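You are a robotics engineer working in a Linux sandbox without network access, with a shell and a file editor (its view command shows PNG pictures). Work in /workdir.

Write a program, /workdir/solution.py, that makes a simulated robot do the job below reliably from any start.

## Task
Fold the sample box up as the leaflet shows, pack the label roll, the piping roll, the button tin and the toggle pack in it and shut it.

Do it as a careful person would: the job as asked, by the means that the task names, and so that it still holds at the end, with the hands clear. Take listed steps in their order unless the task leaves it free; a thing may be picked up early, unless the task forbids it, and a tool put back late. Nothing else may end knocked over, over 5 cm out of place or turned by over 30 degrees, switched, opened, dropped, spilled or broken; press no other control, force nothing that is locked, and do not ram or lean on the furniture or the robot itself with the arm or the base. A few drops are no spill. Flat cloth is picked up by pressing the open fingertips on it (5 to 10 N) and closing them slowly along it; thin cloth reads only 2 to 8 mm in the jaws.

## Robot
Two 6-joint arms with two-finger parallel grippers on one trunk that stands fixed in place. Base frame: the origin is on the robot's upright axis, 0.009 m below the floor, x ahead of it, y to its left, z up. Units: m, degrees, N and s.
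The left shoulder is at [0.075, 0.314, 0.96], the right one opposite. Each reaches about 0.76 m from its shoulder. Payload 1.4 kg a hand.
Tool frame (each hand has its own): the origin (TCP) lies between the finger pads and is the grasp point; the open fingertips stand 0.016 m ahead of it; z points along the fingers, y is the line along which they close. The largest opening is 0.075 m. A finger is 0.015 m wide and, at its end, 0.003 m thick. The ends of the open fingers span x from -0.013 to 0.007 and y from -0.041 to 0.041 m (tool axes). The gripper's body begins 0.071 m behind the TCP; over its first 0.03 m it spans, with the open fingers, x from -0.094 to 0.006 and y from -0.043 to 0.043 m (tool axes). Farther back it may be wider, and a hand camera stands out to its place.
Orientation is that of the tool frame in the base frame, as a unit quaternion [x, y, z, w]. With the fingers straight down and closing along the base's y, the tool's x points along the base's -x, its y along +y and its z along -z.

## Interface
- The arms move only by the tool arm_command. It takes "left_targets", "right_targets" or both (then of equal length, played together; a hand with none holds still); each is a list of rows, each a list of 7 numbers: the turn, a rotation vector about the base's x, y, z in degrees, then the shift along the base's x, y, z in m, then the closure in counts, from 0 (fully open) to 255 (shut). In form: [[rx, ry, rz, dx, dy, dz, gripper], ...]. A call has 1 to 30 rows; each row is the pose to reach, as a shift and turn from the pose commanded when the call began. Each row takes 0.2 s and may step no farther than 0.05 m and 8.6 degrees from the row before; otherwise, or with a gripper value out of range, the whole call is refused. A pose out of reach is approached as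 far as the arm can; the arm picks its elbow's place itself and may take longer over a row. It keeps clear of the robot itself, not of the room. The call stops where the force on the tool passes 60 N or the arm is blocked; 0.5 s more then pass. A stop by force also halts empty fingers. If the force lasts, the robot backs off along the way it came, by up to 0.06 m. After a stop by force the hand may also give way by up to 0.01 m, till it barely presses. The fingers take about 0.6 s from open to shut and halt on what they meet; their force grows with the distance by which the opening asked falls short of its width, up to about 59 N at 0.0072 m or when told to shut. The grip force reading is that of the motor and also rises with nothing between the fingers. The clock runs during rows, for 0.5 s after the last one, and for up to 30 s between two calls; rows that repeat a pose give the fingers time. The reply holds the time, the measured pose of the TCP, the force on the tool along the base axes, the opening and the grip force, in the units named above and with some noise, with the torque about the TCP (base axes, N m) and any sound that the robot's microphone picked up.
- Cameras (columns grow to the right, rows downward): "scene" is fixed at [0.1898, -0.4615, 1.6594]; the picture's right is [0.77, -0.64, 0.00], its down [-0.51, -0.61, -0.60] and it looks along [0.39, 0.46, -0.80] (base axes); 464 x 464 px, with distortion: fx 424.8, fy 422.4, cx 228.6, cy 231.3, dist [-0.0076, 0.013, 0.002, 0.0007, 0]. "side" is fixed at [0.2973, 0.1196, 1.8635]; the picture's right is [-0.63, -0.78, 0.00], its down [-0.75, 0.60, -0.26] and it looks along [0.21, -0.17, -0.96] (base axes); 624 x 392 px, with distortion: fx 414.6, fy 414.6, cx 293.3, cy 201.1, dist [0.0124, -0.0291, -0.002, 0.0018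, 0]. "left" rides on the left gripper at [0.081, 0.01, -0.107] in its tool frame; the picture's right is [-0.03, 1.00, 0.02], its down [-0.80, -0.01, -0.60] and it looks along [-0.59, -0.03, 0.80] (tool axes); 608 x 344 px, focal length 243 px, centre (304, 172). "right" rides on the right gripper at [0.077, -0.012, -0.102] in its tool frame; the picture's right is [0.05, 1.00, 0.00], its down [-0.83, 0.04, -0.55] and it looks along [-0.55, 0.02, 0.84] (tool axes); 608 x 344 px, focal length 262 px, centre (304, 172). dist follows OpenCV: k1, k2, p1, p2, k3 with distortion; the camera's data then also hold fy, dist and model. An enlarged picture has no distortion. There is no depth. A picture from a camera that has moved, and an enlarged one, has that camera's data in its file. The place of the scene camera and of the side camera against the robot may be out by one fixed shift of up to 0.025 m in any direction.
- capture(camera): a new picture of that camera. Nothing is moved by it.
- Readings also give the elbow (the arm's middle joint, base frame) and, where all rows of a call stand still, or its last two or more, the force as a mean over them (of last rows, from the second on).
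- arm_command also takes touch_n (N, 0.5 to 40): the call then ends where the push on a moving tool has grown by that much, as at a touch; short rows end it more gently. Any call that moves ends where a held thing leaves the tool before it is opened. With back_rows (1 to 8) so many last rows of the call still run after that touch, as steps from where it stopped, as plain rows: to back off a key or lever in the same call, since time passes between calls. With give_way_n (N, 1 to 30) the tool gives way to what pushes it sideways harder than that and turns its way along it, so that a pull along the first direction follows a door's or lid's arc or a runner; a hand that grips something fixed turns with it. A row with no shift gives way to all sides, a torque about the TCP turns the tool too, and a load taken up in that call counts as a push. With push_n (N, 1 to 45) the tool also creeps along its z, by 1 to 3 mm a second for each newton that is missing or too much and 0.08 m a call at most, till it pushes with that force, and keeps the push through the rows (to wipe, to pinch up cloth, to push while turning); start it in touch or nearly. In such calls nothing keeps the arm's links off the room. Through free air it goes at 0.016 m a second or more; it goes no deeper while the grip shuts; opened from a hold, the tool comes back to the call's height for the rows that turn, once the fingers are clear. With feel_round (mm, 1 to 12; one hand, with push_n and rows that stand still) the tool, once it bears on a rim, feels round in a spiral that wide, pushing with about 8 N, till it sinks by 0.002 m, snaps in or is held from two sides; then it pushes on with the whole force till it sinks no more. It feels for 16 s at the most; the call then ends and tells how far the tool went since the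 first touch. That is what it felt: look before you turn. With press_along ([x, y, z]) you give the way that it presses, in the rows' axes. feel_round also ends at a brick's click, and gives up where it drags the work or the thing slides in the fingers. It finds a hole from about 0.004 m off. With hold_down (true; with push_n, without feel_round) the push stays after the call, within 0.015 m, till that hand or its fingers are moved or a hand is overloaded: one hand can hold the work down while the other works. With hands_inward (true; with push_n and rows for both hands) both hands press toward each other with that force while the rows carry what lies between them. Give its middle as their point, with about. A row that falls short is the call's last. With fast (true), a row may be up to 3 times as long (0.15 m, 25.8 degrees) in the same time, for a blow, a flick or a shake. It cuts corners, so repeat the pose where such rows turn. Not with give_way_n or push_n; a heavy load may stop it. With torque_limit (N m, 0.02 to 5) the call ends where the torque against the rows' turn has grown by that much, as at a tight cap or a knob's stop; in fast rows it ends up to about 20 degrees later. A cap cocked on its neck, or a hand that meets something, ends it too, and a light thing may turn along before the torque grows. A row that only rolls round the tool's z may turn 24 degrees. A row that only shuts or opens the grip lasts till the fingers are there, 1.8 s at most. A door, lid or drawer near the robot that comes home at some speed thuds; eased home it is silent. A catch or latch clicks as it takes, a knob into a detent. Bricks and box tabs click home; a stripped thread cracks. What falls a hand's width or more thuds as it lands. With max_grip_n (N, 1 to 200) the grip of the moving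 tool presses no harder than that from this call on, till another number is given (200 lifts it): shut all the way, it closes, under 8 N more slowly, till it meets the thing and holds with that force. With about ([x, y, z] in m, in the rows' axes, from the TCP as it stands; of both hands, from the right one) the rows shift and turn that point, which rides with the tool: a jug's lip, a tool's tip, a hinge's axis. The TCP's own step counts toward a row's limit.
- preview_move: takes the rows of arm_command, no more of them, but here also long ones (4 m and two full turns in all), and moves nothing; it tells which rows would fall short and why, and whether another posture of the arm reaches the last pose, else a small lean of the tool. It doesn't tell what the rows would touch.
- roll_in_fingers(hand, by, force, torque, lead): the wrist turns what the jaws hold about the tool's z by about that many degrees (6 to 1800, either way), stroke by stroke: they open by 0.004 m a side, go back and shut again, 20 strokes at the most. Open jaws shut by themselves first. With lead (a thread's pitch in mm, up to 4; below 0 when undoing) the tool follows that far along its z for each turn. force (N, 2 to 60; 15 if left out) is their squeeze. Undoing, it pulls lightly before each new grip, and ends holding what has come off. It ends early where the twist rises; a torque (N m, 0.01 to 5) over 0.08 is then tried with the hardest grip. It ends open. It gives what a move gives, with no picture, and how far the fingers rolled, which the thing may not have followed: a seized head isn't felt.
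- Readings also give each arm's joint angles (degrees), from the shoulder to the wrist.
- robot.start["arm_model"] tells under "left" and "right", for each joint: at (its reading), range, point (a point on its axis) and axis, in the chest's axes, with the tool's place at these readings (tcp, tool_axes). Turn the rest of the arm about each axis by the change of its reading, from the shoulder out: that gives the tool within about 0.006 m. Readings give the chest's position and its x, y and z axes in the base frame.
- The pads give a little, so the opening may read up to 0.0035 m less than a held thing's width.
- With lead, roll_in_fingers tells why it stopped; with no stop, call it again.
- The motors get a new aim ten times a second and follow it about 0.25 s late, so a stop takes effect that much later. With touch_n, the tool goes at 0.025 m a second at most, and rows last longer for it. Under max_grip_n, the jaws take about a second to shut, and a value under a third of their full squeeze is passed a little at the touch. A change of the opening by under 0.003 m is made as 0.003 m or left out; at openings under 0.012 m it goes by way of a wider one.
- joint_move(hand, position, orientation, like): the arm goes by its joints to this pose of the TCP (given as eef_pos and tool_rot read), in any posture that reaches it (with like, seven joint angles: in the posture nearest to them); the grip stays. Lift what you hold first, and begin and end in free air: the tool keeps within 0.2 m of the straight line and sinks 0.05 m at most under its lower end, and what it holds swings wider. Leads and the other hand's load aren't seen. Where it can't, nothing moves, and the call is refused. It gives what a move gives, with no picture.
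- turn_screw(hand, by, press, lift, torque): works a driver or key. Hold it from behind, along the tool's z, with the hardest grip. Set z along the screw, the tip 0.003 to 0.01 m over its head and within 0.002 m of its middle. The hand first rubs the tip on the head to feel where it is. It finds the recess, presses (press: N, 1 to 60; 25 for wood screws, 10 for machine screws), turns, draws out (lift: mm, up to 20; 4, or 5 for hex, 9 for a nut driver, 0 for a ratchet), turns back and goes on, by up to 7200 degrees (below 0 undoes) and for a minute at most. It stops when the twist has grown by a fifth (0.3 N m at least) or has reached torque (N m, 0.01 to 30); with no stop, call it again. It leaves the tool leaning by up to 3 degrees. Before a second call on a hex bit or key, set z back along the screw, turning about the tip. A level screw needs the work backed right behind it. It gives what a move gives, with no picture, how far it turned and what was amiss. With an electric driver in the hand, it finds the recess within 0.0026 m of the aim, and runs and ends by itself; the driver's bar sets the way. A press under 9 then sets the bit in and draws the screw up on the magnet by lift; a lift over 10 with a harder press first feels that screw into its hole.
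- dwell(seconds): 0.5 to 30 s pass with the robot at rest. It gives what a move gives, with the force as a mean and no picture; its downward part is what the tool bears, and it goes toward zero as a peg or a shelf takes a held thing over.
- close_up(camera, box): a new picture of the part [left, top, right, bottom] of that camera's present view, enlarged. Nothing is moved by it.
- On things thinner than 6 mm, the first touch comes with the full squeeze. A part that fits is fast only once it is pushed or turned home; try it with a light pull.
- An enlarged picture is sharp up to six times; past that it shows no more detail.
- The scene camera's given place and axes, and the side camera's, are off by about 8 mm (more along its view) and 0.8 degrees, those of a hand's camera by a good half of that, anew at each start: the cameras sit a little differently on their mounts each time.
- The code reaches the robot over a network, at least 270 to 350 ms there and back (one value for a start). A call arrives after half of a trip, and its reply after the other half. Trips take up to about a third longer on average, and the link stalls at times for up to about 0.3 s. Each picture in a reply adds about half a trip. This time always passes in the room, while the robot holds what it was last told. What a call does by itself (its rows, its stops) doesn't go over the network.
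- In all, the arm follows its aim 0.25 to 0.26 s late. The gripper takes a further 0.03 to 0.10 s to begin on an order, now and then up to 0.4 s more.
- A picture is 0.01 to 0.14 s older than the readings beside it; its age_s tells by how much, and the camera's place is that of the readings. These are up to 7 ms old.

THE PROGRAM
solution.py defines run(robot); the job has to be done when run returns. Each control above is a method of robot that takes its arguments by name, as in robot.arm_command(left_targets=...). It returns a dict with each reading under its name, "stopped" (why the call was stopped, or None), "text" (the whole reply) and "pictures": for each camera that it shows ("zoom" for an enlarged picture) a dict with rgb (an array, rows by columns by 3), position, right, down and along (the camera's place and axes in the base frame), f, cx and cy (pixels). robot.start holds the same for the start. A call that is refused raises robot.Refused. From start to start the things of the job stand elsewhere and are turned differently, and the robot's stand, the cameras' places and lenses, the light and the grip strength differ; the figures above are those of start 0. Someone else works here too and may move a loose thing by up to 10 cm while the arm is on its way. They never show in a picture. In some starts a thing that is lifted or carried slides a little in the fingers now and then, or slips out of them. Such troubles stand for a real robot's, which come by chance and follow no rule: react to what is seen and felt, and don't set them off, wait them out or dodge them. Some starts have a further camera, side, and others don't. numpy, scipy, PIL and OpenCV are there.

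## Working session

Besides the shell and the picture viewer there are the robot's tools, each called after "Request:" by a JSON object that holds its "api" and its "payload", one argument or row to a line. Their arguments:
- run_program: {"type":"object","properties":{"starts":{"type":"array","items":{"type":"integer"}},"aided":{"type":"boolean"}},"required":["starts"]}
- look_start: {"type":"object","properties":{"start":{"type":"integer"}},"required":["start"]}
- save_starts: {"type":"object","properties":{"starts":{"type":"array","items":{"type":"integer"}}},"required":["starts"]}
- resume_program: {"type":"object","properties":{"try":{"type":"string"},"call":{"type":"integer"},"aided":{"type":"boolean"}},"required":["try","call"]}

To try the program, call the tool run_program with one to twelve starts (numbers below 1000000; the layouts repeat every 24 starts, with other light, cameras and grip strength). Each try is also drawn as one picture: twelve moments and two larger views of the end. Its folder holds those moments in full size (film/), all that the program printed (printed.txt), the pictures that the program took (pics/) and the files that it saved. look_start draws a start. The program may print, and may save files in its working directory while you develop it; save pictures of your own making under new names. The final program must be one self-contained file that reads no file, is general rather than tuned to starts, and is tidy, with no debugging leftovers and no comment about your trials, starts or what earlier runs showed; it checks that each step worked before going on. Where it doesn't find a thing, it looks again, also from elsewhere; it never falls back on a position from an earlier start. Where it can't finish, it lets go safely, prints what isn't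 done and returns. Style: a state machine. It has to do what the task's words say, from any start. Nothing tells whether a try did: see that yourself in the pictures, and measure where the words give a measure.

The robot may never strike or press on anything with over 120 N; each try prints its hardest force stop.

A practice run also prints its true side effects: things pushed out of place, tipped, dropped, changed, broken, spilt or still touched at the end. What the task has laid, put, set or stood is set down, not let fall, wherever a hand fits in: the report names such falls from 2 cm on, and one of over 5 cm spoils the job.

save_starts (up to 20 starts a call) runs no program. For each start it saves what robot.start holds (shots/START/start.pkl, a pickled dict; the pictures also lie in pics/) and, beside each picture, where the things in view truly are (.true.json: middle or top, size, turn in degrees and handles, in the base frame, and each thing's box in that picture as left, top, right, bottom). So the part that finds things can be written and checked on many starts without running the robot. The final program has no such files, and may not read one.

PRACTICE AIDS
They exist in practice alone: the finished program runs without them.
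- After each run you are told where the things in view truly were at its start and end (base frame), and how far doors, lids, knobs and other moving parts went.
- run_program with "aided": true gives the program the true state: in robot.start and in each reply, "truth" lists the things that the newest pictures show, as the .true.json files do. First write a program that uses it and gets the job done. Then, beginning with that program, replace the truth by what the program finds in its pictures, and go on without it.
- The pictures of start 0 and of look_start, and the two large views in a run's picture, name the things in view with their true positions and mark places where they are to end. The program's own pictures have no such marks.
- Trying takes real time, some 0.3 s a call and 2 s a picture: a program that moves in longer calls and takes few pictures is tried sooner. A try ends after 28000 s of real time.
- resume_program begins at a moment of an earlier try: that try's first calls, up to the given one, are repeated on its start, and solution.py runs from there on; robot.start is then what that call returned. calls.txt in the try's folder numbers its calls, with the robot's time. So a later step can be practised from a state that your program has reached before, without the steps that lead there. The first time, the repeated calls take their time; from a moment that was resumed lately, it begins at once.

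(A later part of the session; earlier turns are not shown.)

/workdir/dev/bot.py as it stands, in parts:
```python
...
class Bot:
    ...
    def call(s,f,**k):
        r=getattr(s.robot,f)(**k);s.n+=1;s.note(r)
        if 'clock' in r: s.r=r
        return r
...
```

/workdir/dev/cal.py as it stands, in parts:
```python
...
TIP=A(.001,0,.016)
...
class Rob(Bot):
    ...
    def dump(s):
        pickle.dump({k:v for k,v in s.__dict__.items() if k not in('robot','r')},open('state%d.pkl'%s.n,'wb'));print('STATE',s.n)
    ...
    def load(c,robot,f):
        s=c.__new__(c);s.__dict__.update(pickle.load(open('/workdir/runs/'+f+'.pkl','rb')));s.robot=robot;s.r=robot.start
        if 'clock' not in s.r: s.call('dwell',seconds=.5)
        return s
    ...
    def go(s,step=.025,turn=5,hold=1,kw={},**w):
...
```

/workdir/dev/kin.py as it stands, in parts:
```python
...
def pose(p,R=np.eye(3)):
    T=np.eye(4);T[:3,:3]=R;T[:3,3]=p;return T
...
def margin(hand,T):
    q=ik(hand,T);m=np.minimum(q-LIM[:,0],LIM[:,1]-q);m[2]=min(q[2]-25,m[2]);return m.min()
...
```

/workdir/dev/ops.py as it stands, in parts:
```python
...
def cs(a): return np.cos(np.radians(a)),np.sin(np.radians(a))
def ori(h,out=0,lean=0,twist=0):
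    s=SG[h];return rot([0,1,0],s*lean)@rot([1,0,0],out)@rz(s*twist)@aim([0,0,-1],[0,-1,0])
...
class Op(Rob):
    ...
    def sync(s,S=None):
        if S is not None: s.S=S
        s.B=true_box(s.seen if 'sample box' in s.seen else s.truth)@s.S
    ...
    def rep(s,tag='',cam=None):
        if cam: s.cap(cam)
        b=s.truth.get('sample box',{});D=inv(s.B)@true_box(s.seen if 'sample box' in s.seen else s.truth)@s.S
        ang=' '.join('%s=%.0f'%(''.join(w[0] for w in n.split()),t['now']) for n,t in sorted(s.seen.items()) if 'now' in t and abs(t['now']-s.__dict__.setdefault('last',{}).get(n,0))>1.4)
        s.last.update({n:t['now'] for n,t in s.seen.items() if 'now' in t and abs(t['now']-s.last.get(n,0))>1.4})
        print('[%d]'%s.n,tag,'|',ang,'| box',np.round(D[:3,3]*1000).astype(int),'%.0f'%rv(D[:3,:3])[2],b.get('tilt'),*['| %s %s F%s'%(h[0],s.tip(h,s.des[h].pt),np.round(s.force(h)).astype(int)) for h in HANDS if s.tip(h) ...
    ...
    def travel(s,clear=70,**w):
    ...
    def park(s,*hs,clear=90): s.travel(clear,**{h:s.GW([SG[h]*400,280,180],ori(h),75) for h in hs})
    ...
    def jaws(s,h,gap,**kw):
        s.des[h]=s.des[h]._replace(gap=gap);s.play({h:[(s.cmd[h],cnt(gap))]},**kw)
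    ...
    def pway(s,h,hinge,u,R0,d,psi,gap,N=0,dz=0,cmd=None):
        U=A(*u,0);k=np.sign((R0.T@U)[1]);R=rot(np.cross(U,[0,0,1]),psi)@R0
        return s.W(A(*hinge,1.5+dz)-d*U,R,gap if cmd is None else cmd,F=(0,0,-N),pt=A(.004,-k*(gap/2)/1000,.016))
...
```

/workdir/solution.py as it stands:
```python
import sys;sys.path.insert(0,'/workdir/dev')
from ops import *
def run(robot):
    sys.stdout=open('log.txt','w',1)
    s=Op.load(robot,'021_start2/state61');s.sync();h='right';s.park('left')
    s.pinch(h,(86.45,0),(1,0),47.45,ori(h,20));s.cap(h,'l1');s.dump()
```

```bash
cd /workdir && cat dev/ops.py dev/flat.py dev/dry.py
```

```text
from cal import *
import re
SG={'left':-1,'right':1};OTHER={'left':'right','right':'left'}
def cs(a): return np.cos(np.radians(a)),np.sin(np.radians(a))
def ori(h,out=0,lean=0,twist=0):
    s=SG[h];return rot([0,1,0],s*lean)@rot([1,0,0],out)@rz(s*twist)@aim([0,0,-1],[0,-1,0])
LID=pose([0,.185,0],rz(180))
class Op(Rob):
    def init(s):
        s.des={h:Way(s.at(h),75,np.zeros(3),TIP) for h in HANDS};s.sg={h:np.zeros(6) for h in HANDS};s.S=np.eye(4)
        s.G=pose([0,0,s.B[2,3]],rz(-90))
    def sync(s,S=None):
        if S is not None: s.S=S
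        s.B=true_box(s.seen if 'sample box' in s.seen else s.truth)@s.S
    def clash(s,tag=''):
        a={h+'_targets':[[*map(float,rv(T[:3,:3]@s.cmd[h][:3,:3].T)),*map(float,T[:3,3]-s.cmd[h][:3,3]+A(0,SG[h]*d,0)),0.] for d in np.arange(0,.05,.005)] for h in HANDS for T in [s.at(h)]}
        t=s.robot.preview_move(**a)['text'];s.n+=1;m=re.search(r'row (\d+)',t);print('   clear',tag,m and 10*(int(m[1])-1),m and 'other arm' in t)
    def rep(s,tag='',cam=None):
        if cam: s.cap(cam)
        b=s.truth.get('sample box',{});D=inv(s.B)@true_box(s.seen if 'sample box' in s.seen else s.truth)@s.S
        ang=' '.join('%s=%.0f'%(''.join(w[0] for w in n.split()),t['now']) for n,t in sorted(s.seen.items()) if 'now' in t and abs(t['now']-s.__dict__.setdefault('last',{}).get(n,0))>1.4)
        s.last.update({n:t['now'] for n,t in s.seen.items() if 'now' in t and abs(t['now']-s.last.get(n,0))>1.4})
        print('[%d]'%s.n,tag,'|',ang,'| box',np.round(D[:3,3]*1000).astype(int),'%.0f'%rv(D[:3,:3])[2],b.get('tilt'),*['| %s %s F%s'%(h[0],s.tip(h,s.des[h].pt),np.round(s.force(h)).astype(int)) for h in HANDS if s.tip(h)[2]<175 and not(s.des[h].F[2]<-10 and h==getattr(s,'holder',None))])
    def GW(s,xyz,R,gap=None,F=(0,0,0),pt=TIP): return Way(s.G@pose(np.asarray(xyz)/1000-R@pt,R),gap,s.G[:3,:3]@np.asarray(F,float),pt)
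    def here(s,h,dz=0,gap=None,F=(0,0,0)):
        T=s.true(h);T[2,3]+=dz/1000;return Way(T,gap,s.B[:3,:3]@np.asarray(F,float),s.des[h].pt)
    def travel(s,clear=70,**w):
        out={}
        for h,e in w.items():
            z=s.B[2,3]+(clear+16)/1000;a=s.true(h);b=e.T.copy();a[2,3]=max(a[2,3],z);b[2,3]=max(b[2,3],z)
            qa,qb=ik(h,a),ik(h,b);O=np.zeros(3);out[h]=[s.here(h),Way(a,None,O,TIP)]
            for t in np.linspace(0,1,7)[1:]:
                T=fk(h,qa+(qb-qa)*t);T[2,3]=max(T[2,3],min(a[2,3],b[2,3]));out[h].append(Way(T,e.gap,O,TIP))
            out[h].append(e)
        return s.go(step=.04,turn=7,**out)
    def park(s,*hs,clear=90): s.travel(clear,**{h:s.GW([SG[h]*400,280,180],ori(h),75) for h in hs})
    def calibrate(s):
        s.park('left','right');c=tf(inv(s.G)@s.B,A(0,.03,0))*1000
        for h in HANDS:
            for i,(d,o) in enumerate((((60,0,150),(10,0,0)),((100,-30,90),(0,0,0)),((60,-20,100),(20,30,0)),((0,-80,110),(0,0,90)),((40,-40,110),(30,10,-40)))):
                p=c+A(SG[h]*d[0],d[1],d[2]);p[1]=min(p[1],410);p[0]=SG[h]*max(SG[h]*p[0],0)
                s.travel(**{h:s.GW(p,ori(h,*o),75)})
                s.look(h,s.tips(h) if i==0 else None)
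            s.park(h)
    def pick(s,h,name):
        t=s.truth[name];p=tf(inv(s.G),np.array(t['centre']))*1000;p[2]=5
        yaw=np.degrees(np.arctan2(-(p[0]-SG[h]*300),p[1]-60))
        if name=='toggle pack':
            y=t['yaw']+(0 if t['size'][0]>t['size'][1] else 90);yaw+=(y-yaw+90)%180-90
        s.tilt=np.clip((p[1]-290)*.25,-20,20);R=rz(yaw)@ori(h,s.tilt)
        s.travel(**{h:s.GW(p+A(0,0,40),R,75)});s.go(step=.01,**{h:s.GW(p,R,75)})
        if 1: s.jaws(h,0,max_grip_n=14);print('pick',name,s.r[h+'_finger_gap'],s.r[h+'_finger_force'],s.r['clock'])
    def jaws(s,h,gap,**kw):
        s.des[h]=s.des[h]._replace(gap=gap);s.play({h:[(s.cmd[h],cnt(gap))]},**kw)
    def put(s,h,way):
        up=way._replace(T=pose([0,0,.02])@way.T);s.travel(**{h:up});g=s.r[h+'_finger_gap']*1000
        s.go(step=.005,**{h:[way,way._replace(F=A(0,0,-2))]});s.jaws(h,g+12 if g>30 else 66,max_grip_n=200)
    def slide(s,h,at,goal,turn,twist,N=6):
        "press on the point at (station mm) and carry it to goal (table mm), turning"
        p=tf(inv(s.G)@s.B,A(*at,1.5)/1000)*1000;g=A(*goal,1.5);d=(g-p)/max(np.linalg.norm(g-p),15,abs(turn)*.6)
        def w(t,dz=0,F=0,mu=0):
            x=p+(g-p)*t+A(0,0,dz)
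            return s.GW(x,rz(twist+turn*t)@ori(h,np.clip((x[1]-380)*.25,0,35)*(abs(turn)<60)),75,F=A(0,0,-F)+mu*F*d)
        def st(t): pass
        s.travel(**{h:w(0,15)});st('above');s.go(step=.005,**{h:[w(0),w(0,0,N)]});st('down')
        for k in(0,.5):
            s.go(step=.01,turn=4,**{h:[w(k+t,0,N,.5) for t in np.linspace(0,.5,5)]});st('moved')
        s.go(**{h:[s.here(h),s.here(h,40)]})
        s.sync();print('slid',tf(inv(s.G)@s.B,A(*at,0)/1000)*1000,rv((inv(s.G)@s.B)[:3,:3])[2])
    def hold(s,h,xy,o=(15,32,0),F=18):
        R=ori(h,*o);s.travel(**{h:s.W([*xy,15],R,0)});s.go(step=.005,**{h:[s.W([*xy,2],R),s.W([*xy,1],R,F=(0,0,-3))]})
        s.go(**{h:s.here(h,F=(0,0,-F))});s.held=s.here(h);s.holder=h;s.anchor=s.real(h,TIP)
    def brace(s,F): return s.held._replace(F=s.B[:3,:3]@np.asarray(F,float))
    def arc(s,hinge,u,R,a,r,fr=0,ft=0,o=0,gap=None,pt=TIP):
        c,n=cs(a);u=A(*u,0);Z=A(0,0,1);e=c*u+n*Z;t=-n*u+c*Z
        return s.W(A(*hinge,0)[:3]+r*e-o*t,R,gap,F=-fr*e+ft*t,pt=pt)
    def real(s,h,pt): return s.tip(h,pt)-.25*s.force(h)
    def polar(s,h,hinge,u,pt,o=0):
        d=s.real(h,pt)-A(*hinge,0)[:3]-(s.real(OTHER[h],TIP)-s.anchor)*A(1,1,0);x,z=d@A(*u,0),d[2];r=np.hypot(x,z);return (np.degrees(np.arctan2(z,x)+o/r)+60)%360-60,r
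    def crank(s,h,hinge,u,R,pt,top,fr,ft,ftmax,r0,edge,name,o=0,da=11):
        U=A(*u,0);a,r=s.polar(h,hinge,u,pt,o);log=[];stall=0
        for i in range(30):
            a1=min(a+da,top+4);c,n=cs(a1);f=fr(a1);t=min(ft,.3*max(a1,0));rc=r if edge else r+np.clip(r0-r,-4,4)
            w=s.arc(hinge,u,R(a1),a1,rc,f,t,o,pt=pt);w=w._replace(T=pose(w.F*.00025)@w.T)
            s.go(step=.005,**{h:w,OTHER[h]:s.brace(U*.4*(f*c+t*n)-A(0,0,20))})
            b,r=s.polar(h,hinge,u,pt,o);F=s.force(h);c,n=cs(b)
            log.append('%.0f/%.0f r%.0f f%.0f,%.1f'%(b,s.truth.get(name,{'now':-99})['now'],r,-F@(c*U+A(0,0,n)),F@(-n*U+A(0,0,c))))
            if edge and (np.linalg.norm(F)<4 or b-a>45): print('  slipped',log);return False
            stall+=(ft>=ftmax or b>125) and b-a<2.5;ft=np.clip(ft+np.clip((a1-b)*.09,-2.5,1),1,ftmax)
            a=b
            if a>top or stall>=2: break
        print('  crank',' | '.join(log));return True
    def lift(s,h,hinge,u,L,R,top,name,fr=lambda a:np.interp(a,[15,25,45],[11,13,12]),fmax=8,da=11):
        pt=TIP-R.T@A(*u,0)*.002;U=A(*u,0);e=A(*hinge,0)[:3]+L*U
        s.travel(**{h:s.W(e+8*U+A(0,0,10),R,0,pt=pt)})
        s.go(step=.004,**{h:[s.W(e+8*U-A(0,0,1.5),R,F=(0,0,-1.5),pt=pt),s.W(e-A(0,0,1.5),R,F=-6*U-A(0,0,1.5),pt=pt),s.W(e-A(0,0,1.5),R,F=-7*U-A(0,0,3),pt=pt)]});s.rep('at edge')
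        s.go(**{h:s.here(h,F=-fr(0)*U),OTHER[h]:s.brace(.4*fr(0)*U-A(0,0,20))})
        ok=s.crank(h,hinge,u,lambda a:R,pt,top,fr,.44*fmax,fmax,L,True,name,0,da)
        if ok: s.go(hold=10,**{h:s.here(h,F=.8*s.force(h))})
        s.go(step=.008,**{h:[s.here(h),s.here(h,30)]});s.rep('released')
    def side(s,h,x=86.45,L=47.45,top=150,name=' side',out=5):
        g=SG[h];s.travel(**{k:s.W([SG[k]*150,0,70],ori(k,out,10),0) for k in HANDS});s.hold(OTHER[h],(-g*15,0),(15,38,0));s.sync();s.anchor=s.real(OTHER[h],TIP)
        s.lift(h,(g*x,0),(g,0),L,ori(h,out),42,h+name);s.dump();s.over(h,(g*x,0),(g,0),L,lambda a:ori(h,out,np.interp(a,[60,130],[45,15])),top,h+name)
    def over(s,h,hinge,u,L,R,top,name,fmax=8):
        U=A(*u,0);e=A(*hinge,0)[:3];r=.62*L;pt=TIP
        s.go(**{h:[s.W(e+(L+12)*U+A(0,0,L+15),R(130)),s.W(e+(L+8)*U+A(0,0,6),R(0))]})
        s.go(step=.005,**{h:[s.arc(hinge,u,R(0),20,r,o=2),s.arc(hinge,u,R(0),45,r,0,2,2)]});s.rep('under')
        s.crank(h,hinge,u,R,pt,top,lambda a:0,3,fmax,r,False,name,2,15)
        s.call('dwell',seconds=5)
        s.go(step=.008,**{h:[s.arc(hinge,u,R(max(a,90)),a,r+3,0,0,3) for a in np.linspace(min(top,150)-10,50,6)]});s.rep('released')
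    def ready(s): s.travel(**{k:s.W([SG[k]*150,0,70],ori(k,5,10),0) for k in HANDS})
    def ear(s,h,f,top=143):
        g=SG[h];H=A(g*87.5,f*68.25,22);r=27 if f>0 else 20
        def w(a,gap,b=None,dz=0):
            c,n=cs(a);return s.W(H+r*A(-g*n,f*c,0)+A(0,0,dz),rz(g*f*(a if b is None else b)+(180 if f<0 else 0))@ori(h,np.interp(a,[40,120],[18,0])*(f>0)),gap)
        a0=25 if f<0 else 0
        s.travel(**{h:w(0,40,a0)});s.rep('ear in')
        s.go(**{h:[w(a0*t,40-35*t,a0) for t in np.linspace(0,1,6)]});s.rep('ear grip')
        s.go(**{h:[w(a,5) for a in np.linspace(a0,70,5)]});s.rep('ear70')
        s.go(**{h:[w(a,5) for a in np.linspace(70,top,5)]});s.rep('ear top');s.call('dwell',seconds=5)
        s.go(**{h:[w(a,5) for a in np.linspace(top,80,5)]+[w(80,30),w(80,30),w(80,30,dz=45)]});s.rep('ear rel')
    def ears(s,h):
        s.ready();s.hold(OTHER[h],(-SG[h]*50,0),(10,22,0),12);s.sync();s.ear(h,-1);s.ear(h,1)
    def front1(s):
        s.ready();s.hold('left',(-35,25),(15,30,0));s.sync()
        s.lift('right',(15,-71.7),(0,-1),97.3,ori('right',0,0,90),36,'front wall',lambda a:6.5,4.5,7)
    def track(s,fmax,gain=.7,chunk=1,tag=None,step=.006,**w):
        "follow the ways, learning the force that it takes"
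        if not hasattr(s,'extra'): s.extra={h:np.zeros(3) for h in HANDS}
        n=len(next(iter(w.values())))
        for i in range(0,n,chunk):
            s.go(step=step,**{h:[e._replace(F=e.F+s.extra[h],T=pose((e.F+s.extra[h])*.00025)@e.T) for e in v[i:i+chunk]] for h,v in w.items()})
            for h,v in w.items():
                e=v[i:i+chunk][-1];J=jac(h,s.q(h),e.pt)[:3];K=inv(J@np.diag(1/KP)@J.T)
                d=tf(s.des[h].T,e.pt)-tf(s.at(h),e.pt);F=s.extra[h]+gain*K@d;s.extra[h]=F*min(1,fmax/np.linalg.norm(F))
            if tag: s.rep('%s%d %s'%(tag,i,np.round(tf(inv(s.B)@e.T,e.pt)*1000).astype(int)))
    def fway(s,x=40,up=11):
        h='right';R=ori(h,0,0,90);k=(R.T@A(0,1,0))[1]
        def way(a,f,back=0):
            e=lambda a:A(0,-cs(a)[0],cs(a)[1]);n=lambda a:A(0,-cs(a)[1],-cs(a)[0])
            p=A(x,-71.7,0)+46.9*e(a)+6.6*e(a+min(f,90));t=np.clip((a+f-60)/25,0,1)
            p=p+(1-t)*(43.8*e(a+f)+1.5*n(a+f)+A(0,-3,-up))+t*((43.8-up)*e(a+f)+2.5*n(a+f))
            gap=np.interp(a,[30,70],[0,45]) if f<90 else p[1]-1.2+73.2+np.interp(f,[90,105,125],[8,6,0])
            l=np.interp(a,[15,45],[20,0]);return s.W(np.maximum(p-A(0,back-up*cs(l)[1],0),A(-999,-999,0)),rot([1,0,0],l)@R,gap,pt=TIP+A(0,k*(gap/2+1.2),0)/1000)
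        return way
    def front2(s):
        h='right';way=s.fway();s.extra={h:np.zeros(3) for h in HANDS}
        a=s.truth['front wall']['now'];f=s.truth['wall top']['now']+s.truth['inner wall']['now']
        s.travel(80,right=way(a,f,10));s.go(step=.005,right=way(a,f)._replace(F=s.B[:3,1]*2));s.rep('on edge');s.extra[h]=s.B[:3,1]*3
        s.track(12,right=[way(t,22) for t in np.linspace(a,90,10)[1:]]+[way(92,25)]);s.rep('up');s.dump()
        s.track(7,tag='top',right=[way(90,t) for t in np.arange(45,151,15)]);s.dump()
    def carry(s,goal,turn):
        h='right';s.sync(np.eye(4));R=ori(h,0);T=pose(A(87,0,22)/1000-R@TIP,R)
        s.travel(right=s.W([87,0,22],R,45));s.jaws(h,0,max_grip_n=20);print('gap',s.r['right_finger_gap'])
        B1=s.G@pose(A(*goal,0)/1000,rz(turn))
        s.go(step=.015,right=[Way(blend(s.B,B1,t)@T,0,A(0,0,-.5),TIP) for t in np.linspace(0,1,10)])
        s.jaws(h,45,max_grip_n=200);s.go(right=s.here(h,60));s.sync();print('carried',(inv(s.G)@s.B)[:2,3]*1000,rv((inv(s.G)@s.B)[:3,:3])[2])
    def resync(s,h):
        T=s.at(h);s.call('joint_move',hand=h,position=list(map(float,T[:3,3])),orientation=list(map(float,Ro.from_matrix(T[:3,:3]).as_quat())));print('resync',(s.cmd[h]-T)[:3,3]*1000);s.cmd[h]=T
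    def lway(s,a,l,r=25,back=0):
        e=lambda a:A(-cs(a)[0],0,cs(a)[1]);n=lambda a:A(-cs(a)[1],0,-cs(a)[0])
        p=A(-71.7,0,0)+46.6*e(a)+r*e(a+l)+3.5*n(a+l)
        return s.W(p-A(back,0,0),ori('left',10,np.interp(a+l,[60,120,180],[55,35,30])),0)
    def back(s):
        h='left';s.sync(pose([0,0,0],rz(-90)));s.hold('right',(-5,30),(10,34,0),25);s.extra={h:np.zeros(3) for h in HANDS}
        w=lambda a,gap,T=0:s.W(A(-71.7,-81,0)+rot([0,1,0],a)@A(-93,0,14),ori(h,0,max(40-a,-20),90),gap,F=rot([0,1,0],a)@A(0,0,T))
        s.travel(left=w(0,40));s.jaws(h,0,max_grip_n=40);s.rep('grip')
        for a,T in((15,3),(30,8),(40,10),(50,10),(60,8),(70,6)): s.go(step=.008,left=w(a,0)._replace(F=A(0,0,T)));s.rep('lifted')
        s.call('dwell',seconds=4);s.go(left=[w(a,0) for a in(60,50,40)]);s.rep();s.jaws(h,40,max_grip_n=200);s.go(left=s.here(h,70));s.rep('let go')
        s.go(right=[s.here('right'),s.W([60,0,90],ori('right',10,30))],left=s.W([-260,-60,190],ori(h,10,20,40),0))
    def shut(s,r=40):
        h='left';s.sync();s.extra={h:np.zeros(3) for h in HANDS};R=ori('right',5,45)
        s.travel(right=s.W([95,0,32],R,0));s.go(right=s.W([78,0,32],R,0));s.cap('right')
        a=s.truth['back wall']['now'];l=s.truth['lid']['now'];st=s.W([77,0,32],R,0)
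        s.go(left=[s.lway(a,l,r,back=130),s.lway(a,l,r,back=30)]);s.rep()
        s.track(8,tag='b',chunk=2,left=[s.lway(t,l+5,r) for t in np.linspace(a,90,6)],right=[st]*6);s.dump()
        s.track(8,tag='l',left=[s.lway(91,t,r) for t in np.linspace(l+10,62,6)],right=[st]*6);s.dump()
    def back0(s):
        h='left';s.sync(pose([0,0,0],rz(-90)));s.hold('right',(-5,0),(10,32,0),20);s.extra={h:np.zeros(3) for h in HANDS}
        w=lambda a,gap,T=0:s.W(A(-71.7,0,0)+rot([0,1,0],a)@A(-183,0,12),ori(h,20,12-a),gap,F=rot([0,1,0],a)@A(-T,0,min(1.2,a*.1)))
        s.travel(left=w(0,40));s.jaws(h,0,max_grip_n=20)
        for b in(20,30,40,50): s.go(left=[w(a,0,min(4,a/6)) for a in np.linspace(b-10,b,3)],hold=2);s.rep('lifted')
        s.call('dwell',seconds=3);s.go(left=w(28,0));s.jaws(h,40,max_grip_n=200);s.go(left=s.here(h,45));s.rep('let go');s.dump()
        a=s.truth['back wall']['now'];l=s.truth['lid']['now']
        s.go(left=[s.W([-290,0,150],ori(h,10,30),0),s.lway(a,l,back=130),s.lway(a,l,back=40)]);s.rep()
        s.track(8,tag='b',chunk=2,left=[s.lway(t,l+5) for t in np.linspace(a,94,12)]);s.call('dwell',seconds=4)
        s.go(left=[s.lway(t,l,back=10) for t in np.linspace(85,45,6)]);s.rep('rel');s.go(right=[s.here('right'),s.W([60,0,90],ori('right',10,30))])
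    def tway(s,l,f,r=16,off=3.5,**k):
        e=lambda a:A(-cs(a)[0],0,cs(a)[1]);n=lambda a:A(-cs(a)[1],0,-cs(a)[0])
        return s.W(A(-71.7,0,46.6)+133.2*e(90+l)+r*e(90+l+f)+off*n(90+l+f),ori('right',5,55),0,**k)
    def pway(s,h,hinge,u,R0,d,psi,gap,N=0,dz=0,cmd=None):
        U=A(*u,0);k=np.sign((R0.T@U)[1]);R=rot(np.cross(U,[0,0,1]),psi)@R0
        return s.W(A(*hinge,1.5+dz)-d*U,R,gap if cmd is None else cmd,F=(0,0,-N),pt=A(.004,-k*(gap/2)/1000,.016))
    def pinch(s,h,hinge,u,L,R0,top=35,grip=13,N=22):
        d=66-L;w=lambda *a,**k:s.pway(h,hinge,u,R0,d,*a,**k);G=lambda:1000*s.r[h+'_finger_gap'];rep=lambda t:s.rep('%s gap %.1f f %.0f'%(t,G(),s.r[h+'_finger_force']))
        s.holder=None;s.travel(**{h:w(-3,75,0,15)});s.go(step=.005,**{h:[w(-3.5,75),w(-3.5,75,4),w(-3.5,75,N)]});rep('down')
        s.jaws(h,0,max_grip_n=grip);rep('grip')
        for p in np.arange(3,top+1,8): s.go(turn=2.5,**{h:w(p,G(),N,cmd=0)});rep('psi %d'%p)
import cv2
from bot import *
from scipy.ndimage import map_coordinates,gaussian_filter1d
HALF=[(0,-169),(30.5,-169),(31.5,-171.5),(64,-171.5),(65,-169),(81.2,-169),(84,-125.2),(84,-118.6),(88.3,-118.6),(88.3,-76),(86.5,-71.7),(86.5,-68.3),(90,-68.3),(90,-126.7),(122,-126.7),(132,-107.4),(132,-68.3),(133.9,-68.3),
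(133.9,68.3),(132,68.3),(132,102.5),(122,121.5),(90,121.5),(90,68.3),(86.6,68.3),(86.6,118.3),(83,118.3),(83,125),(91,127.5),(99,133),(107,143),(121,167),(121,229),(83,243),(83,251.5),(77,251.5),(65.5,289.7),(0,289.7)]
SLOT=[(29.3,-67),(29.3,-62.3),(66.3,-62.3),(66.3,-67),(29.3,-67)]
OUT=np.array(HALF+[(-x,y) for x,y in HALF[-2:0:-1]],float)/1000
def samples():
    P=[];N=[];I=[]
    k=0
    for L in (HALF,SLOT):
        for a,b in zip(L[:-1],L[1:]):
            a=np.array(a,float);b=np.array(b,float);l=np.linalg.norm(b-a);k+=1
            if l<7: continue
            if abs(a[0]-b[0])<.1 and 86<a[0]<91: continue
            d=(b-a)/l
            for t in np.linspace(2.5,l-2.5,max(1,int(l/3))):
                for s in(1,-1):
                    p=a+d*t;P.append((s*p[0],p[1],1.5));N.append((s*d[1],-d[0],0));I.append(k)
    return np.array(P)/1000,np.array(N),np.array(I)
EP,EN,EI=samples()
def cam_pose(p):
    u,_,v=np.linalg.svd(np.c_[p['right'],p['down'],p['along']]);return pose(p['position'],u@v)
def pix(p,Xc):
    x=Xc[...,0]/Xc[...,2];y=Xc[...,1]/Xc[...,2]
    if 'dist' in p:
        k1,k2,p1,p2,k3=p['dist'];r=x*x+y*y;g=1+k1*r+k2*r*r+k3*r**3
        x,y=x*g+2*p1*x*y+p2*(r+2*x*x),y*g+p1*(r+2*y*y)+2*p2*x*y
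    return np.stack([p['cx']+p['f']*x,p['cy']+p.get('fy',p['f'])*y],-1)-.5
def tf(T,X): return X@T[:3,:3].T+T[:3,3]
def cardness(rgb):
    f=rgb.astype('f4');c=f[...,0]-f[...,1]
    return c
def finger_mask(rgb):
    f=rgb.astype('f4');m=(f.max(2)<95).astype('u1')
    m=cv2.morphologyEx(m,cv2.MORPH_OPEN,np.ones((4,4),'u1'))
    n,l=cv2.connectedComponents(m);ids=np.unique(l[-3]);m=np.isin(l,ids[ids>0])
    return cv2.dilate(m.astype('u1'),np.ones((9,9),'u1'))>0
def fit_flat(p,M,ranges=(40,30,20,12,8,5,3,3),prior=(.02,.1),mask=None):
    """M: box in camera"""
    c=cardness(p['rgb']);H,W=c.shape;M0=M.copy()
    for rg in ranges:
        X=tf(M,EP);u=pix(p,X);tn=pix(p,tf(M,EP+1e-4*np.cross([0,0,1],EN)))-u;tn/=np.linalg.norm(tn,axis=1)[:,None]
        n=np.c_[tn[:,1],-tn[:,0]];n*=np.sign(((pix(p,tf(M,EP+1e-4*EN))-u)*n).sum(1))[:,None]
        ts=np.arange(-rg-2,rg+2.1,.5);U=u[:,None]+ts[None,:,None]*n[:,None]
        v=map_coordinates(c,[U[...,1],U[...,0]],order=1,mode='nearest')
        g=-gaussian_filter1d(v,2,axis=1,order=1)*2
        bad=(U[...,0]<2)|(U[...,0]>W-3)|(U[...,1]<2)|(U[...,1]>H-3)
        if mask is not None: bad|=map_coordinates(mask,[U[...,1],U[...,0]],order=0)
        g[bad]=0;g[:,:3]=0;g[:,-3:]=0
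        k=np.clip(np.argmax(g*np.exp(-.5*(ts/rg)**2),1),1,len(ts)-2);i=np.arange(len(k))
        a,b,d=g[i,k-1],g[i,k],g[i,k+1];ok=(b>4)&(a>0)&(d>0)&(X[:,2]>.02)
        t=ts[k]+.5*np.clip(.5*(a-d)/np.minimum(a-2*b+d,-1e-6),-1,1);tg=u+t[:,None]*n
        for it in range(4):
            X=tf(M,EP[ok]);u=pix(p,X);r=((tg[ok]-u)*n[ok]).sum(1)
            J=np.stack([((pix(p,X+1e-6*(np.eye(3)[j] if j<3 else np.cross(np.eye(3)[j-3],X)))-u)*n[ok]).sum(1)/1e-6 for j in range(6)],1)
            w=1/(1+(r/(rg/5))**2)**1.5/(rg/5)**2
            D=M@np.linalg.inv(M0);e=np.r_[D[:3,3],np.radians(rv(D[:3,:3]))];L=np.diag(1/np.repeat(prior,3)**2)
            Hs=J.T@(J*w[:,None]);dx=np.linalg.solve(Hs+L,J.T@(w*r)-L@e)
            M=pose(dx[:3],Ro.from_rotvec(dx[3:]).as_matrix())@M
    mmpp=1e-4/np.abs(((pix(p,tf(M,EP+1e-4*EN))-pix(p,tf(M,EP)))*n).sum(1))[ok]
    return M,dict(n=int((abs(r)<1).sum()),N=len(r),rms=np.median(abs(r)),cov=np.linalg.inv(Hs+L),H=Hs,res=r*mmpp*1000,idx=EI[ok],r=r)
def draw(p,M):
    im=p['rgb'].copy();X=tf(M,EP)
    for u in pix(p,X[X[:,2]>.02]): cv2.circle(im,tuple(np.round(np.clip(u,-99,9999)).astype(int)),1,(255,0,255),-1)
    return im
def find_tips(p,mount,gap):
    """pixels of both fingertips; mount: camera in tool"""
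    M=np.linalg.inv(mount);g=p['rgb'].astype('f4').max(2);out=[]
    for s in(-1,1):
        P=A(.006,s*(gap/2+.0013),.016)
        xs=np.arange(-.016,.016,1e-4);zs=np.arange(-.04,.035,2e-4)
        X=P+zs[:,None,None]*A(0,0,1)+xs[None,:,None]*A(0,1,0)
        U=pix(p,tf(M,X)).astype('f4');im=cv2.remap(g,U[...,0],U[...,1],cv2.INTER_CUBIC)
        lo,hi=np.percentile(im[:20],8),np.median(im[-150:])
        for it in range(2):
            m=cv2.morphologyEx((im<(lo+hi)/2).astype('u1'),cv2.MORPH_OPEN,cv2.getStructuringElement(cv2.MORPH_ELLIPSE,(11,11)))
            n,l,st,_=cv2.connectedComponentsWithStats(m);ids=[i for i in np.unique(l[0]) if i]
            if not ids: return None
            m=l==max(ids,key=lambda i:st[i,4]);top=np.nonzero(m.any(1))[0].max()
            if top<60 or top>len(zs)-20: return None
            c=np.nonzero(m[top-25:top-8])[1].mean();w=m[top-25:top-8].sum()/17
            lo=np.median(im[top-55:top-25][m[top-55:top-25]]);a=im[top-20:top+18,max(0,int(c)-35):int(c)+35];hi=np.percentile(a,65)
        if not 15<w<62: return None
        rows=np.arange(top-110,top-20);gr=s*gaussian_filter1d(im,5,axis=1,order=1);e=[]
        for r in rows:
            k=np.nonzero(m[r])[0][-1 if s>0 else 0];a=max(0,k-10);e.append(a+np.argmax(gr[r,a:k+11]))
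        e=np.array(e);k=np.ones(len(e),bool)
        for it in range(3): co=np.polyfit(rows[k]-(top-65),e[k],1);k=abs(np.polyval(co,rows-(top-65))-e)<6-1.5*it
        if k.mean()<.7: return None
        out.append(pix(p,tf(M,P+A(0,xs[0]+co[1]*1e-4-s*.003,zs[top]))))
    return np.array(out)
def mount_shift(p,mount,gap,tips,half=.0019):
    Am=[];bm=[]
    for s,u in zip((-1,1),tips):
        d=unit(mount[:3,:3]@A((u[0]+.5-p['cx'])/p['f'],(u[1]+.5-p['cy'])/p['f'],1));Q=np.eye(3)-np.outer(d,d)
        Am.append(Q);bm.append(Q@(A(.006,s*(gap/2+half),.016)-mount[:3,3]))
    x=np.linalg.lstsq(np.vstack(Am),np.hstack(bm),rcond=None)[0]
    return x,(Am[0]@x-bm[0])
import sys,os;sys.path[:0]=['/workdir/dev','/workdir'];os.makedirs('/tmp/dry',exist_ok=True);os.chdir('/tmp/dry')
from ops import *
def call(s,f,**k):
    s.r={'clock':0,'text':'clock','stopped':None}
    for h in HANDS:
        T=s.des[h].T;s.r.update({h+'_eef_pos':T[:3,3],h+'_tool_rot':Ro.from_matrix(T[:3,:3]).as_quat(),h+'_finger_gap':.05,h+'_finger_force':0})
    return s.r
Op.call=call;Op.cap=Op.clash=Op.dump=Op.zoom=lambda *a,**k:None
Op.rep=lambda s,t='',c=None:print(t,*[ik(h,s.des[h].T).round() for h in HANDS])
class R: start={}
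import solution
o=sys.stdout
try: solution.run(R)
except SystemExit: pass
sys.stdout=o;print(''.join([l for l in open('log.txt') if 'crank' not in l][-int(sys.argv[1]) if len(sys.argv)>1 else -3:]))
```

Request:
{"api": "resume_program", "payload": {
  "try": "021_start2",
  "call": 61,
  "aided": true
}}

```text
start 2: the program ran to its end; ended at 185 s after 10 calls; force stops 0; side effects: trim box is still touched; trim box right side is still touched; trim piping was dropped, not set down; picture: runs/048_start2/film.png
truly, at the start (base frame, m): sample box middle [0.395, -0.072, 0.741], turned -75.0 degrees; label roll middle [0.477, 0.178, 0.75]; sample box inside top [0.397, -0.071, 0.742], turned -75.0 degrees; piping roll middle [0.305, 0.258, 0.75]; button tin middle [0.242, -0.261, 0.749], turned 76.0 degrees; toggle pack middle [0.202, -0.356, 0.749], turned -4.0 degrees; sample box right front ear middle [0.33, -0.203, 0.741], turned to -0.0 degrees (shut 90.0, open 0.0); sample box right side middle [0.424, -0.178, 0.741], turned to 0.0 degrees (shut 90.0, open 0.0); sample box wall top middle [0.277, -0.103, 0.741], turned to -0.0 degrees (shut 90.0, open 0.0); sample box inner wall middle [0.252, -0.11, 0.741], turned to 0.0 degrees (shut 90.0, open 0.0); sample box front wall middle [0.303, -0.096, 0.741], turned to -0.0 degrees (shut 90.0, open 0.0); sample box left front ear middle [0.273, 0.01, 0.741], turned to -0.0 degrees (shut 90.0, open 0.0); sample box left side middle [0.367, 0.035, 0.741], turned to 0.0 degrees (shut 90.0, open 0.0); sample box right back ear middle [0.515, -0.153, 0.741], turned to 0.0 degrees (shut 90.0, open 0.0); sample box left back ear middle [0.459, 0.059, 0.741], turned to 0.0 degrees (shut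 90.0, open 0.0); sample box back wall middle [0.487, -0.047, 0.741], turned to -0.0 degrees (shut 90.0, open 0.0)
truly, at the end (base frame, m): sample box middle [0.4, -0.013, 0.741], turned -84.0 degrees; label roll middle [0.481, 0.376, 0.75]; sample box inside top [0.402, -0.013, 0.742], turned -84.0 degrees; piping roll middle [0.4, 0.375, 0.75]; button tin middle [0.381, -0.34, 0.749], turned 63.0 degrees; toggle pack middle [0.34, -0.417, 0.749], turned 0.0 degrees; sample box right side middle [0.41, -0.113, 0.76], turned to 54.5 degrees (shut 90.0, open 0.0); sample box right front ear middle [0.313, -0.123, 0.76], turned to 0.0 degrees (shut 90.0, open 0.0); sample box right back ear middle [0.504, -0.103, 0.76], turned to 0.0 degrees (shut 90.0, open 0.0); sample box front wall middle [0.305, -0.023, 0.741], turned to 0.0 degrees (shut 90.0, open 0.0); sample box back wall middle [0.495, -0.004, 0.741], turned to 0.0 degrees (shut 90.0, open 0.0); sample box wall top middle [0.279, -0.026, 0.741], turned to 0.0 degrees (shut 90.0, open 0.0); sample box inner wall middle [0.252, -0.028, 0.741], turned to 0.0 degrees (shut 90.0, open 0.0); sample box left side middle [0.389, 0.096, 0.741], turned to 0.0 degrees (shut 90.0, open 0.0); sample box right lid wing middle [0.597, -0.094, 0.741], turned to 0.0 degrees (shut 90.0, open 0.0); sample box lid middle [0.584, 0.005, 0.741], turned to -0.0 degrees (shut 90.0, open 0.0)
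truly, parts that move: sample box right front ear turns from 90 (shut) to 0 (open) degrees: -0 at the start, -0 to -0 on the way, 0 at the end; sample box right side turns from 90 (shut) to 0 (open) degrees: 0 at the start, 0 to 54.5 on the way, 54.5 at the end; sample box wall top turns from 90 (shut) to 0 (open) degrees: -0 at the start, -0 to -0 on the way, 0 at the end; sample box inner wall turns from 90 (shut) to 0 (open) degrees: 0 at the start, 0 to 0 on the way, 0 at the end; sample box front wall turns from 90 (shut) to 0 (open) degrees: -0 at the start, -0 to -0 on the way, 0 at the end; sample box left front ear turns from 90 (shut) to 0 (open) degrees: -0 at the start, -0 to -0 on the way, 0 at the end; sample box left side turns from 90 (shut) to 0 (open) degrees: 0 at the start, 0 to 0 on the way, 0 at the end; sample box right back ear turns from 90 (shut) to 0 (open) degrees: 0 at the start, 0 to 0 on the way, 0 at the end
```

```bash
cd /workdir && cat $(./last)/log.txt
```

```text
[64] down gap 74.5 f 0 |  | box [0 0 0] -0 0 | r [71.  -8.1 -2.2] F[  1  -1 -16]
[65] grip gap 66.1 f 11 |  | box [5 0 0] 0 0 | r [72.2 -8.2 -2.6] F[  1  -1 -17]
[66] psi 3 gap 65.7 f 10 | rs=7 | box [5 0 0] 0 0 | r [72.4 -6.7 -0.8] F[ -1   1 -27]
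[67] psi 11 gap 65.0 f 15 | rs=19 | box [5 0 0] 0 0 | r [71.2 -5.3 -0. ] F[  0   1 -24]
[68] psi 19 gap 63.1 f 15 | rs=31 | box [5 0 0] 0 0 | r [69.  -4.6  0.2] F[  0   1 -23]
[69] psi 27 gap 61.2 f 12 | rs=44 | box [5 0 0] 0 0 | r [68.2 -4.1  0.3] F[  1   1 -25]
[70] psi 35 gap 58.5 f 9 | rs=54 | box [5 0 0] 0 0 | r [67.1 -3.6  0.1] F[  1   0 -23]
STATE 71
```

```bash
cd /workdir
cat > solution.py <<'E'
import sys;sys.path.insert(0,'/workdir/dev')
from ops import *
def run(robot):
    sys.stdout=open('log.txt','w',1)
    s=Op.load(robot,'048_start2/state71');h='right';R0=ori(h,20);d=66-47.45
    w=lambda *a,**k:s.pway(h,(86.45,0),(1,0),R0,d,*a,**k);G=lambda:1000*s.r[h+'_finger_gap'];rep=lambda t:s.rep('%s gap %.1f f %.0f'%(t,G(),s.r[h+'_finger_force']))
    for k in range(2):
        s.call('dwell',seconds=4);rep('held')
        s.go(kw=dict(max_grip_n=200),**{h:[w(35,G(),22)]+[w(35-10*t,G()+(75-G())*t,22) for t in (.25,.5,.75,1)]+[w(0,75,22)]});rep('back')
        s.jaws(h,0,max_grip_n=13);rep('grip')
        for p in (5,15,25,35): s.go(turn=2.5,**{h:w(p,G(),22,cmd=0)});rep('psi %d'%p)
        s.go(turn=2.5,hold=8,**{h:w(p,G(),22,cmd=0)});rep('psi %d'%p)
        if G()<30: break
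    s.jaws(h,0,max_grip_n=22);rep('hard');s.go(turn=2.5,hold=8,**{h:w(p,G(),22,cmd=0)});rep('psi %d'%p);s.dump()
E
```

```text
(no output)
```

Request:
{"api": "resume_program", "payload": {
  "try": "048_start2",
  "call": 71,
  "aided": true
}}

```text
start 2: the program ran to its end; ended at 236 s after 18 calls; force stops 0; side effects: trim box right side is still touched; trim piping was dropped, not set down; picture: runs/049_start2/film.png
truly, at the start (base frame, m): sample box middle [0.395, -0.072, 0.741], turned -75.0 degrees; label roll middle [0.477, 0.178, 0.75]; sample box inside top [0.397, -0.071, 0.742], turned -75.0 degrees; piping roll middle [0.305, 0.258, 0.75]; button tin middle [0.242, -0.261, 0.749], turned 76.0 degrees; toggle pack middle [0.202, -0.356, 0.749], turned -4.0 degrees; sample box right front ear middle [0.33, -0.203, 0.741], turned to -0.0 degrees (shut 90.0, open 0.0); sample box right side middle [0.424, -0.178, 0.741], turned to 0.0 degrees (shut 90.0, open 0.0); sample box wall top middle [0.277, -0.103, 0.741], turned to -0.0 degrees (shut 90.0, open 0.0); sample box inner wall middle [0.252, -0.11, 0.741], turned to 0.0 degrees (shut 90.0, open 0.0); sample box front wall middle [0.303, -0.096, 0.741], turned to -0.0 degrees (shut 90.0, open 0.0); sample box left front ear middle [0.273, 0.01, 0.741], turned to -0.0 degrees (shut 90.0, open 0.0); sample box left side middle [0.367, 0.035, 0.741], turned to 0.0 degrees (shut 90.0, open 0.0); sample box right back ear middle [0.515, -0.153, 0.741], turned to 0.0 degrees (shut 90.0, open 0.0); sample box left back ear middle [0.459, 0.059, 0.741], turned to 0.0 degrees (shut 90.0, open 0.0); sample box back wall middle [0.487, -0.047, 0.741], turned to -0.0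 degrees (shut 90.0, open 0.0)
truly, at the end (base frame, m): sample box middle [0.399, -0.015, 0.741], turned -84.0 degrees; label roll middle [0.481, 0.376, 0.75]; sample box inside top [0.401, -0.015, 0.742], turned -84.0 degrees; piping roll middle [0.4, 0.375, 0.75]; button tin middle [0.381, -0.34, 0.749], turned 63.0 degrees; toggle pack middle [0.34, -0.417, 0.749], turned 0.0 degrees; sample box right side middle [0.407, -0.087, 0.76], turned to 125.8 degrees (shut 90.0, open 0.0); sample box right front ear middle [0.31, -0.098, 0.76], turned to 0.0 degrees (shut 90.0, open 0.0); sample box right back ear middle [0.501, -0.077, 0.76], turned to 0.0 degrees (shut 90.0, open 0.0); sample box front wall middle [0.304, -0.026, 0.741], turned to 0.0 degrees (shut 90.0, open 0.0); sample box back wall middle [0.494, -0.005, 0.741], turned to 0.0 degrees (shut 90.0, open 0.0); sample box wall top middle [0.277, -0.028, 0.741], turned to 0.0 degrees (shut 90.0, open 0.0); sample box inner wall middle [0.251, -0.031, 0.741], turned to -0.0 degrees (shut 90.0, open 0.0); sample box left side middle [0.387, 0.094, 0.741], turned to 0.0 degrees (shut 90.0, open 0.0); sample box right lid wing middle [0.597, -0.094, 0.741], turned to 0.0 degrees (shut 90.0, open 0.0); sample box lid middle [0.583, 0.005, 0.741], turned to -0.0 degrees (shut 90.0, open 0.0)
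truly, parts that move: sample box right front ear turns from 90 (shut) to 0 (open) degrees: -0 at the start, -0 to -0 on the way, 0 at the end; sample box right side turns from 90 (shut) to 0 (open) degrees: 0 at the start, 0 to 125.9 on the way, 125.8 at the end; sample box wall top turns from 90 (shut) to 0 (open) degrees: -0 at the start, -0 to -0 on the way, 0 at the end; sample box inner wall turns from 90 (shut) to 0 (open) degrees: 0 at the start, 0 to 0 on the way, -0 at the end; sample box front wall turns from 90 (shut) to 0 (open) degrees: -0 at the start, -0 to -0 on the way, 0 at the end; sample box left front ear turns from 90 (shut) to 0 (open) degrees: -0 at the start, -0 to -0 on the way, 0 at the end; sample box left side turns from 90 (shut) to 0 (open) degrees: 0 at the start, 0 to 0 on the way, 0 at the end; sample box right back ear turns from 90 (shut) to 0 (open) degrees: 0 at the start, 0 to 0 on the way, 0 at the end
```

```bash
cd /workdir && cat $(./last)/log.txt
```

```text
[72] held gap 58.5 f 9 |  | box [5 0 0] 0 0 | r [67.2 -3.6  0. ] F[  1   0 -24]
[73] back gap 74.5 f 0 | rs=28 | box [5 0 0] 0 0 | r [75.5 -6.9 -1.1] F[  0   0 -19]
[74] grip gap 60.0 f 14 |  | box [ 7 -1  0] 0 0 | r [70.4 -7.2 -1.1] F[  1  -1 -18]
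[75] psi 5 gap 58.5 f 15 | rs=38 | box [ 7 -1  0] 0 0 | r [73.8 -6.5 -0.7] F[ -1   0 -24]
[76] psi 15 gap 54.7 f 14 | rs=53 | box [ 7 -1  0] 0 0 | r [71.1 -5.1 -0.1] F[  0   1 -25]
[77] psi 25 gap 50.5 f 9 | rs=69 | box [ 7 -1  0] 0 0 | r [69.9 -4.5 -0. ] F[  0   1 -24]
[78] psi 35 gap 44.5 f 8 | rs=84 | box [ 7 -1  0] 0 0 | r [69.8 -4.  -0.7] F[  1   0 -24]
[79] psi 35 gap 37.2 f 9 | rs=70 | box [ 5 -1  0] 0 0 | r [83.5 -4.6  0.8] F[ -3  -1 -17]
[80] held gap 37.2 f 9 |  | box [ 5 -1  0] 0 0 | r [83.5 -4.6  0.8] F[ -3  -1 -17]
[81] back gap 74.5 f 0 | rs=41 | box [ 4 -1  0] 0 0 | r [89.7 -8.7 -0.7] F[ -2   0 -23]
[82] grip gap 36.1 f 10 |  | box [ 8 -2  0] 0 0 | r [75.8 -8.  -0.5] F[  0   0 -21]
[83] psi 5 gap 35.0 f 13 | rs=51 | box [ 8 -2  0] 0 0 | r [90.5 -7.3  0.1] F[ -2   0 -25]
[84] psi 15 gap 34.6 f 9 | rs=62 | box [ 7 -2  0] 0 0 | r [89.8 -6.6  0.4] F[ -2   0 -22]
[85] psi 25 gap 33.1 f 13 | rs=73 | box [ 7 -2  0] 0 0 | r [88.3 -6.4  0.8] F[ -2  -1 -22]
[86] psi 35 gap 32.7 f 10 | rs=83 | box [ 7 -2  0] 1 0 | r [87.3 -6.   0.8] F[ -2  -1 -20]
[87] psi 35 gap 32.7 f 9 |  | box [ 7 -2  0] 1 0 | r [87.4 -5.3  2. ] F[ -3  -1 -20]
[88] hard gap 22.4 f 7 | rs=95 | box [ 7 -2  0] 1 0 | r [81.5 -5.6  5.3] F[ -1   0 -22]
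  # 89 stopped in row 1 (right hand): the held thing left the tool; the commanded pose is now the measured one []
[89] psi 35 gap 2.3 f 26 | rs=126 | box [ 7 -2  0] 1 0 | r [76.3 -3.8  3.7] F[ 1  0 -1]
STATE 89
```

```bash
cd /workdir
cat > /tmp/r.py <<'E'
import sys;sys.path.insert(0,'/workdir/dev')
from ops import *
G=pose([0,0,.741],rz(-90))
def rng(h,p,U,R0):
    ok=[]
    for psi in range(-40,75,5):
        R=rot(np.cross(U,[0,0,1]),psi)@R0;T=G@pose(A(*p)/1000-R@TIP,R);ok.append(margin(h,T)>4)
    ps=np.arange(-40,75,5);i=8
    if not ok[i]: return '   --  '
    a=b=i
    while a>0 and ok[a-1]:a-=1
    while b<len(ps)-1 and ok[b+1]:b+=1
    return '%3d..%2d'%(ps[a],ps[b])
for nm,U in(('own side',A(1,0,0)),('other side',A(-1,0,0))):
  print(nm)
  for y in(350,400,450,500,550,600):
    print(y,*['x%d: '%x+' '.join(rng('right',(x,y,10),U,ori('right',o)) for o in(10,25,40))+' |' for x in(0,60,120,200)])
E
python3 /tmp/r.py
```

```text
own side
350 x0: -40..30 -40..40 -40..50 | x60: -40..40 -40..50 -40..60 | x120: -40..50 -40..60 -40..70 | x200: -40..65 -40..70 -40..70 |
400 x0: -40..20 -40..35 -40..50 | x60: -40..35 -40..45 -40..60 | x120: -40..45 -40..60 -40..70 | x200: -40..60 -40..70 -40..70 |
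450 x0: -40..10 -40..25 -40..45 | x60: -40..25 -40..45 -40..60 | x120: -40..40 -40..55 -40..70 | x200: -40..55 -40..70 -40..70 |
500 x0:    --   -40..15 -40..35 | x60: -40..10 -40..30 -40..55 | x120: -40..25 -40..50 -40..70 | x200: -40..45 -40..70 -40..70 |
550 x0:    --   -40.. 0 -40..25 | x60:    --   -40..15 -40..45 | x120: -40.. 0 -40..35 -40..70 | x200: -40..20 -40..60 -40..70 |
600 x0:    --      --   -40..10 | x60:    --   -40.. 0 -40..30 | x120:    --   -40..15 -40..50 | x200:    --   -40..35 -40..70 |
other side
350 x0: -30..70 -40..65 -40..55 | x60: -40..70 -40..65 -40..50 | x120: -40..70 -40..70 -40..50 | x200: -40..70 -40..70 -40..60 |
400 x0: -20..70 -35..70 -40..60 | x60: -35..70 -40..70 -40..55 | x120: -40..70 -40..70 -40..60 | x200: -40..70 -40..70 -40..65 |
450 x0: -10..70 -25..70 -40..65 | x60: -25..70 -40..70 -40..65 | x120: -40..70 -40..70 -40..65 | x200: -40..70 -40..70 -40..70 |
500 x0:    --   -15..70 -35..70 | x60: -10..70 -30..70 -40..70 | x120: -25..70 -40..70 -40..70 | x200: -40..70 -40..70 -40..70 |
550 x0:    --     0..70 -25..70 | x60:    --   -15..70 -40..70 | x120:   0..70 -35..70 -40..70 | x200: -20..70 -40..70 -40..70 |
600 x0:    --      --   -10..70 | x60:    --     0..70 -30..70 | x120:    --   -15..70 -40..70 | x200:    --   -35..70 -40..70 |
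```

```bash
cd /workdir && cat >> dev/ops.py <<'E'
    def crease(s,h,hinge,u,L,R0,goal,top=42,N=26,span=68):
        d=span-L;G=lambda:1000*s.r[h+'_finger_gap'];rep=lambda t:s.rep('%s gap %.1f f %.0f'%(t,G(),s.r[h+'_finger_force']))
        w=lambda *a,d=d,**k:s.pway(h,hinge,u,R0,d,*a,**k)
        s.holder=None;s.travel(**{h:w(-1,75,0,15)});s.go(step=.005,**{h:[w(-1,75),w(-1,75,4),w(-4,75,N)]})
        up=0
        for k in range(2):
            s.jaws(h,0,max_grip_n=7 if k else 13);rep('grip')
            if k==0: d=G()-L
            else: up=np.sqrt(max(L*L-(G()-d)**2,0))
            gap=lambda p:np.sqrt(max(L*L-(up+d*cs(p)[1])**2,0))+d*cs(p)[0]
            s.go(turn=3,**{h:[w(p,gap(p),N,cmd=0) for p in np.linspace(0,top,8)]});rep('rolled')
            if k:
                g=d*cs(top)[0]-d*cs(top)[1]*np.tan(np.radians(goal-90-top));print('aim',g)
                s.go(**{h:w(top,g,N,cmd=0)});rep('pre');s.jaws(h,0,max_grip_n=18);rep('squeezed')
            s.call('dwell',seconds=4);rep('held')
            s.go(kw=dict(max_grip_n=200),**{h:[w(top,G(),N)]+[w(top-10*t,G()+(75-G())*t,N) for t in (.25,.5,.75,1)]+[w(0,75,N)]});rep('back')
        s.go(**{h:[w(0,75),w(0,75,0,70)]})
E
cat > solution.py <<'E'
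import sys;sys.path.insert(0,'/workdir/dev')
from ops import *
def run(robot):
    sys.stdout=open('log.txt','w',1)
    s=Op.load(robot,'021_start2/state61');s.sync();h='right';s.park('left')
    s.crease(h,(86.45,0),(1,0),47.45,ori(h,22),145);s.dump();s.park(h);s.sync();h='left'
    s.crease(h,(-86.45,0),(-1,0),47.45,ori(h,22),145,span=63);s.dump()
E
python3 dev/dry.py
```

```text
squeezed gap 50.0 f 0 [ 49.  71.  54.  75. 129.  54.] [-21.   4. 111.  65.  90. -21.]
held gap 50.0 f 0 [ 49.  71.  54.  75. 129.  54.] [-21.   4. 111.  65.  90. -21.]
back gap 50.0 f 0 [ 34.  31. 118.   9. 101.  36.] [-21.   4. 111.  65.  90. -21.]
```

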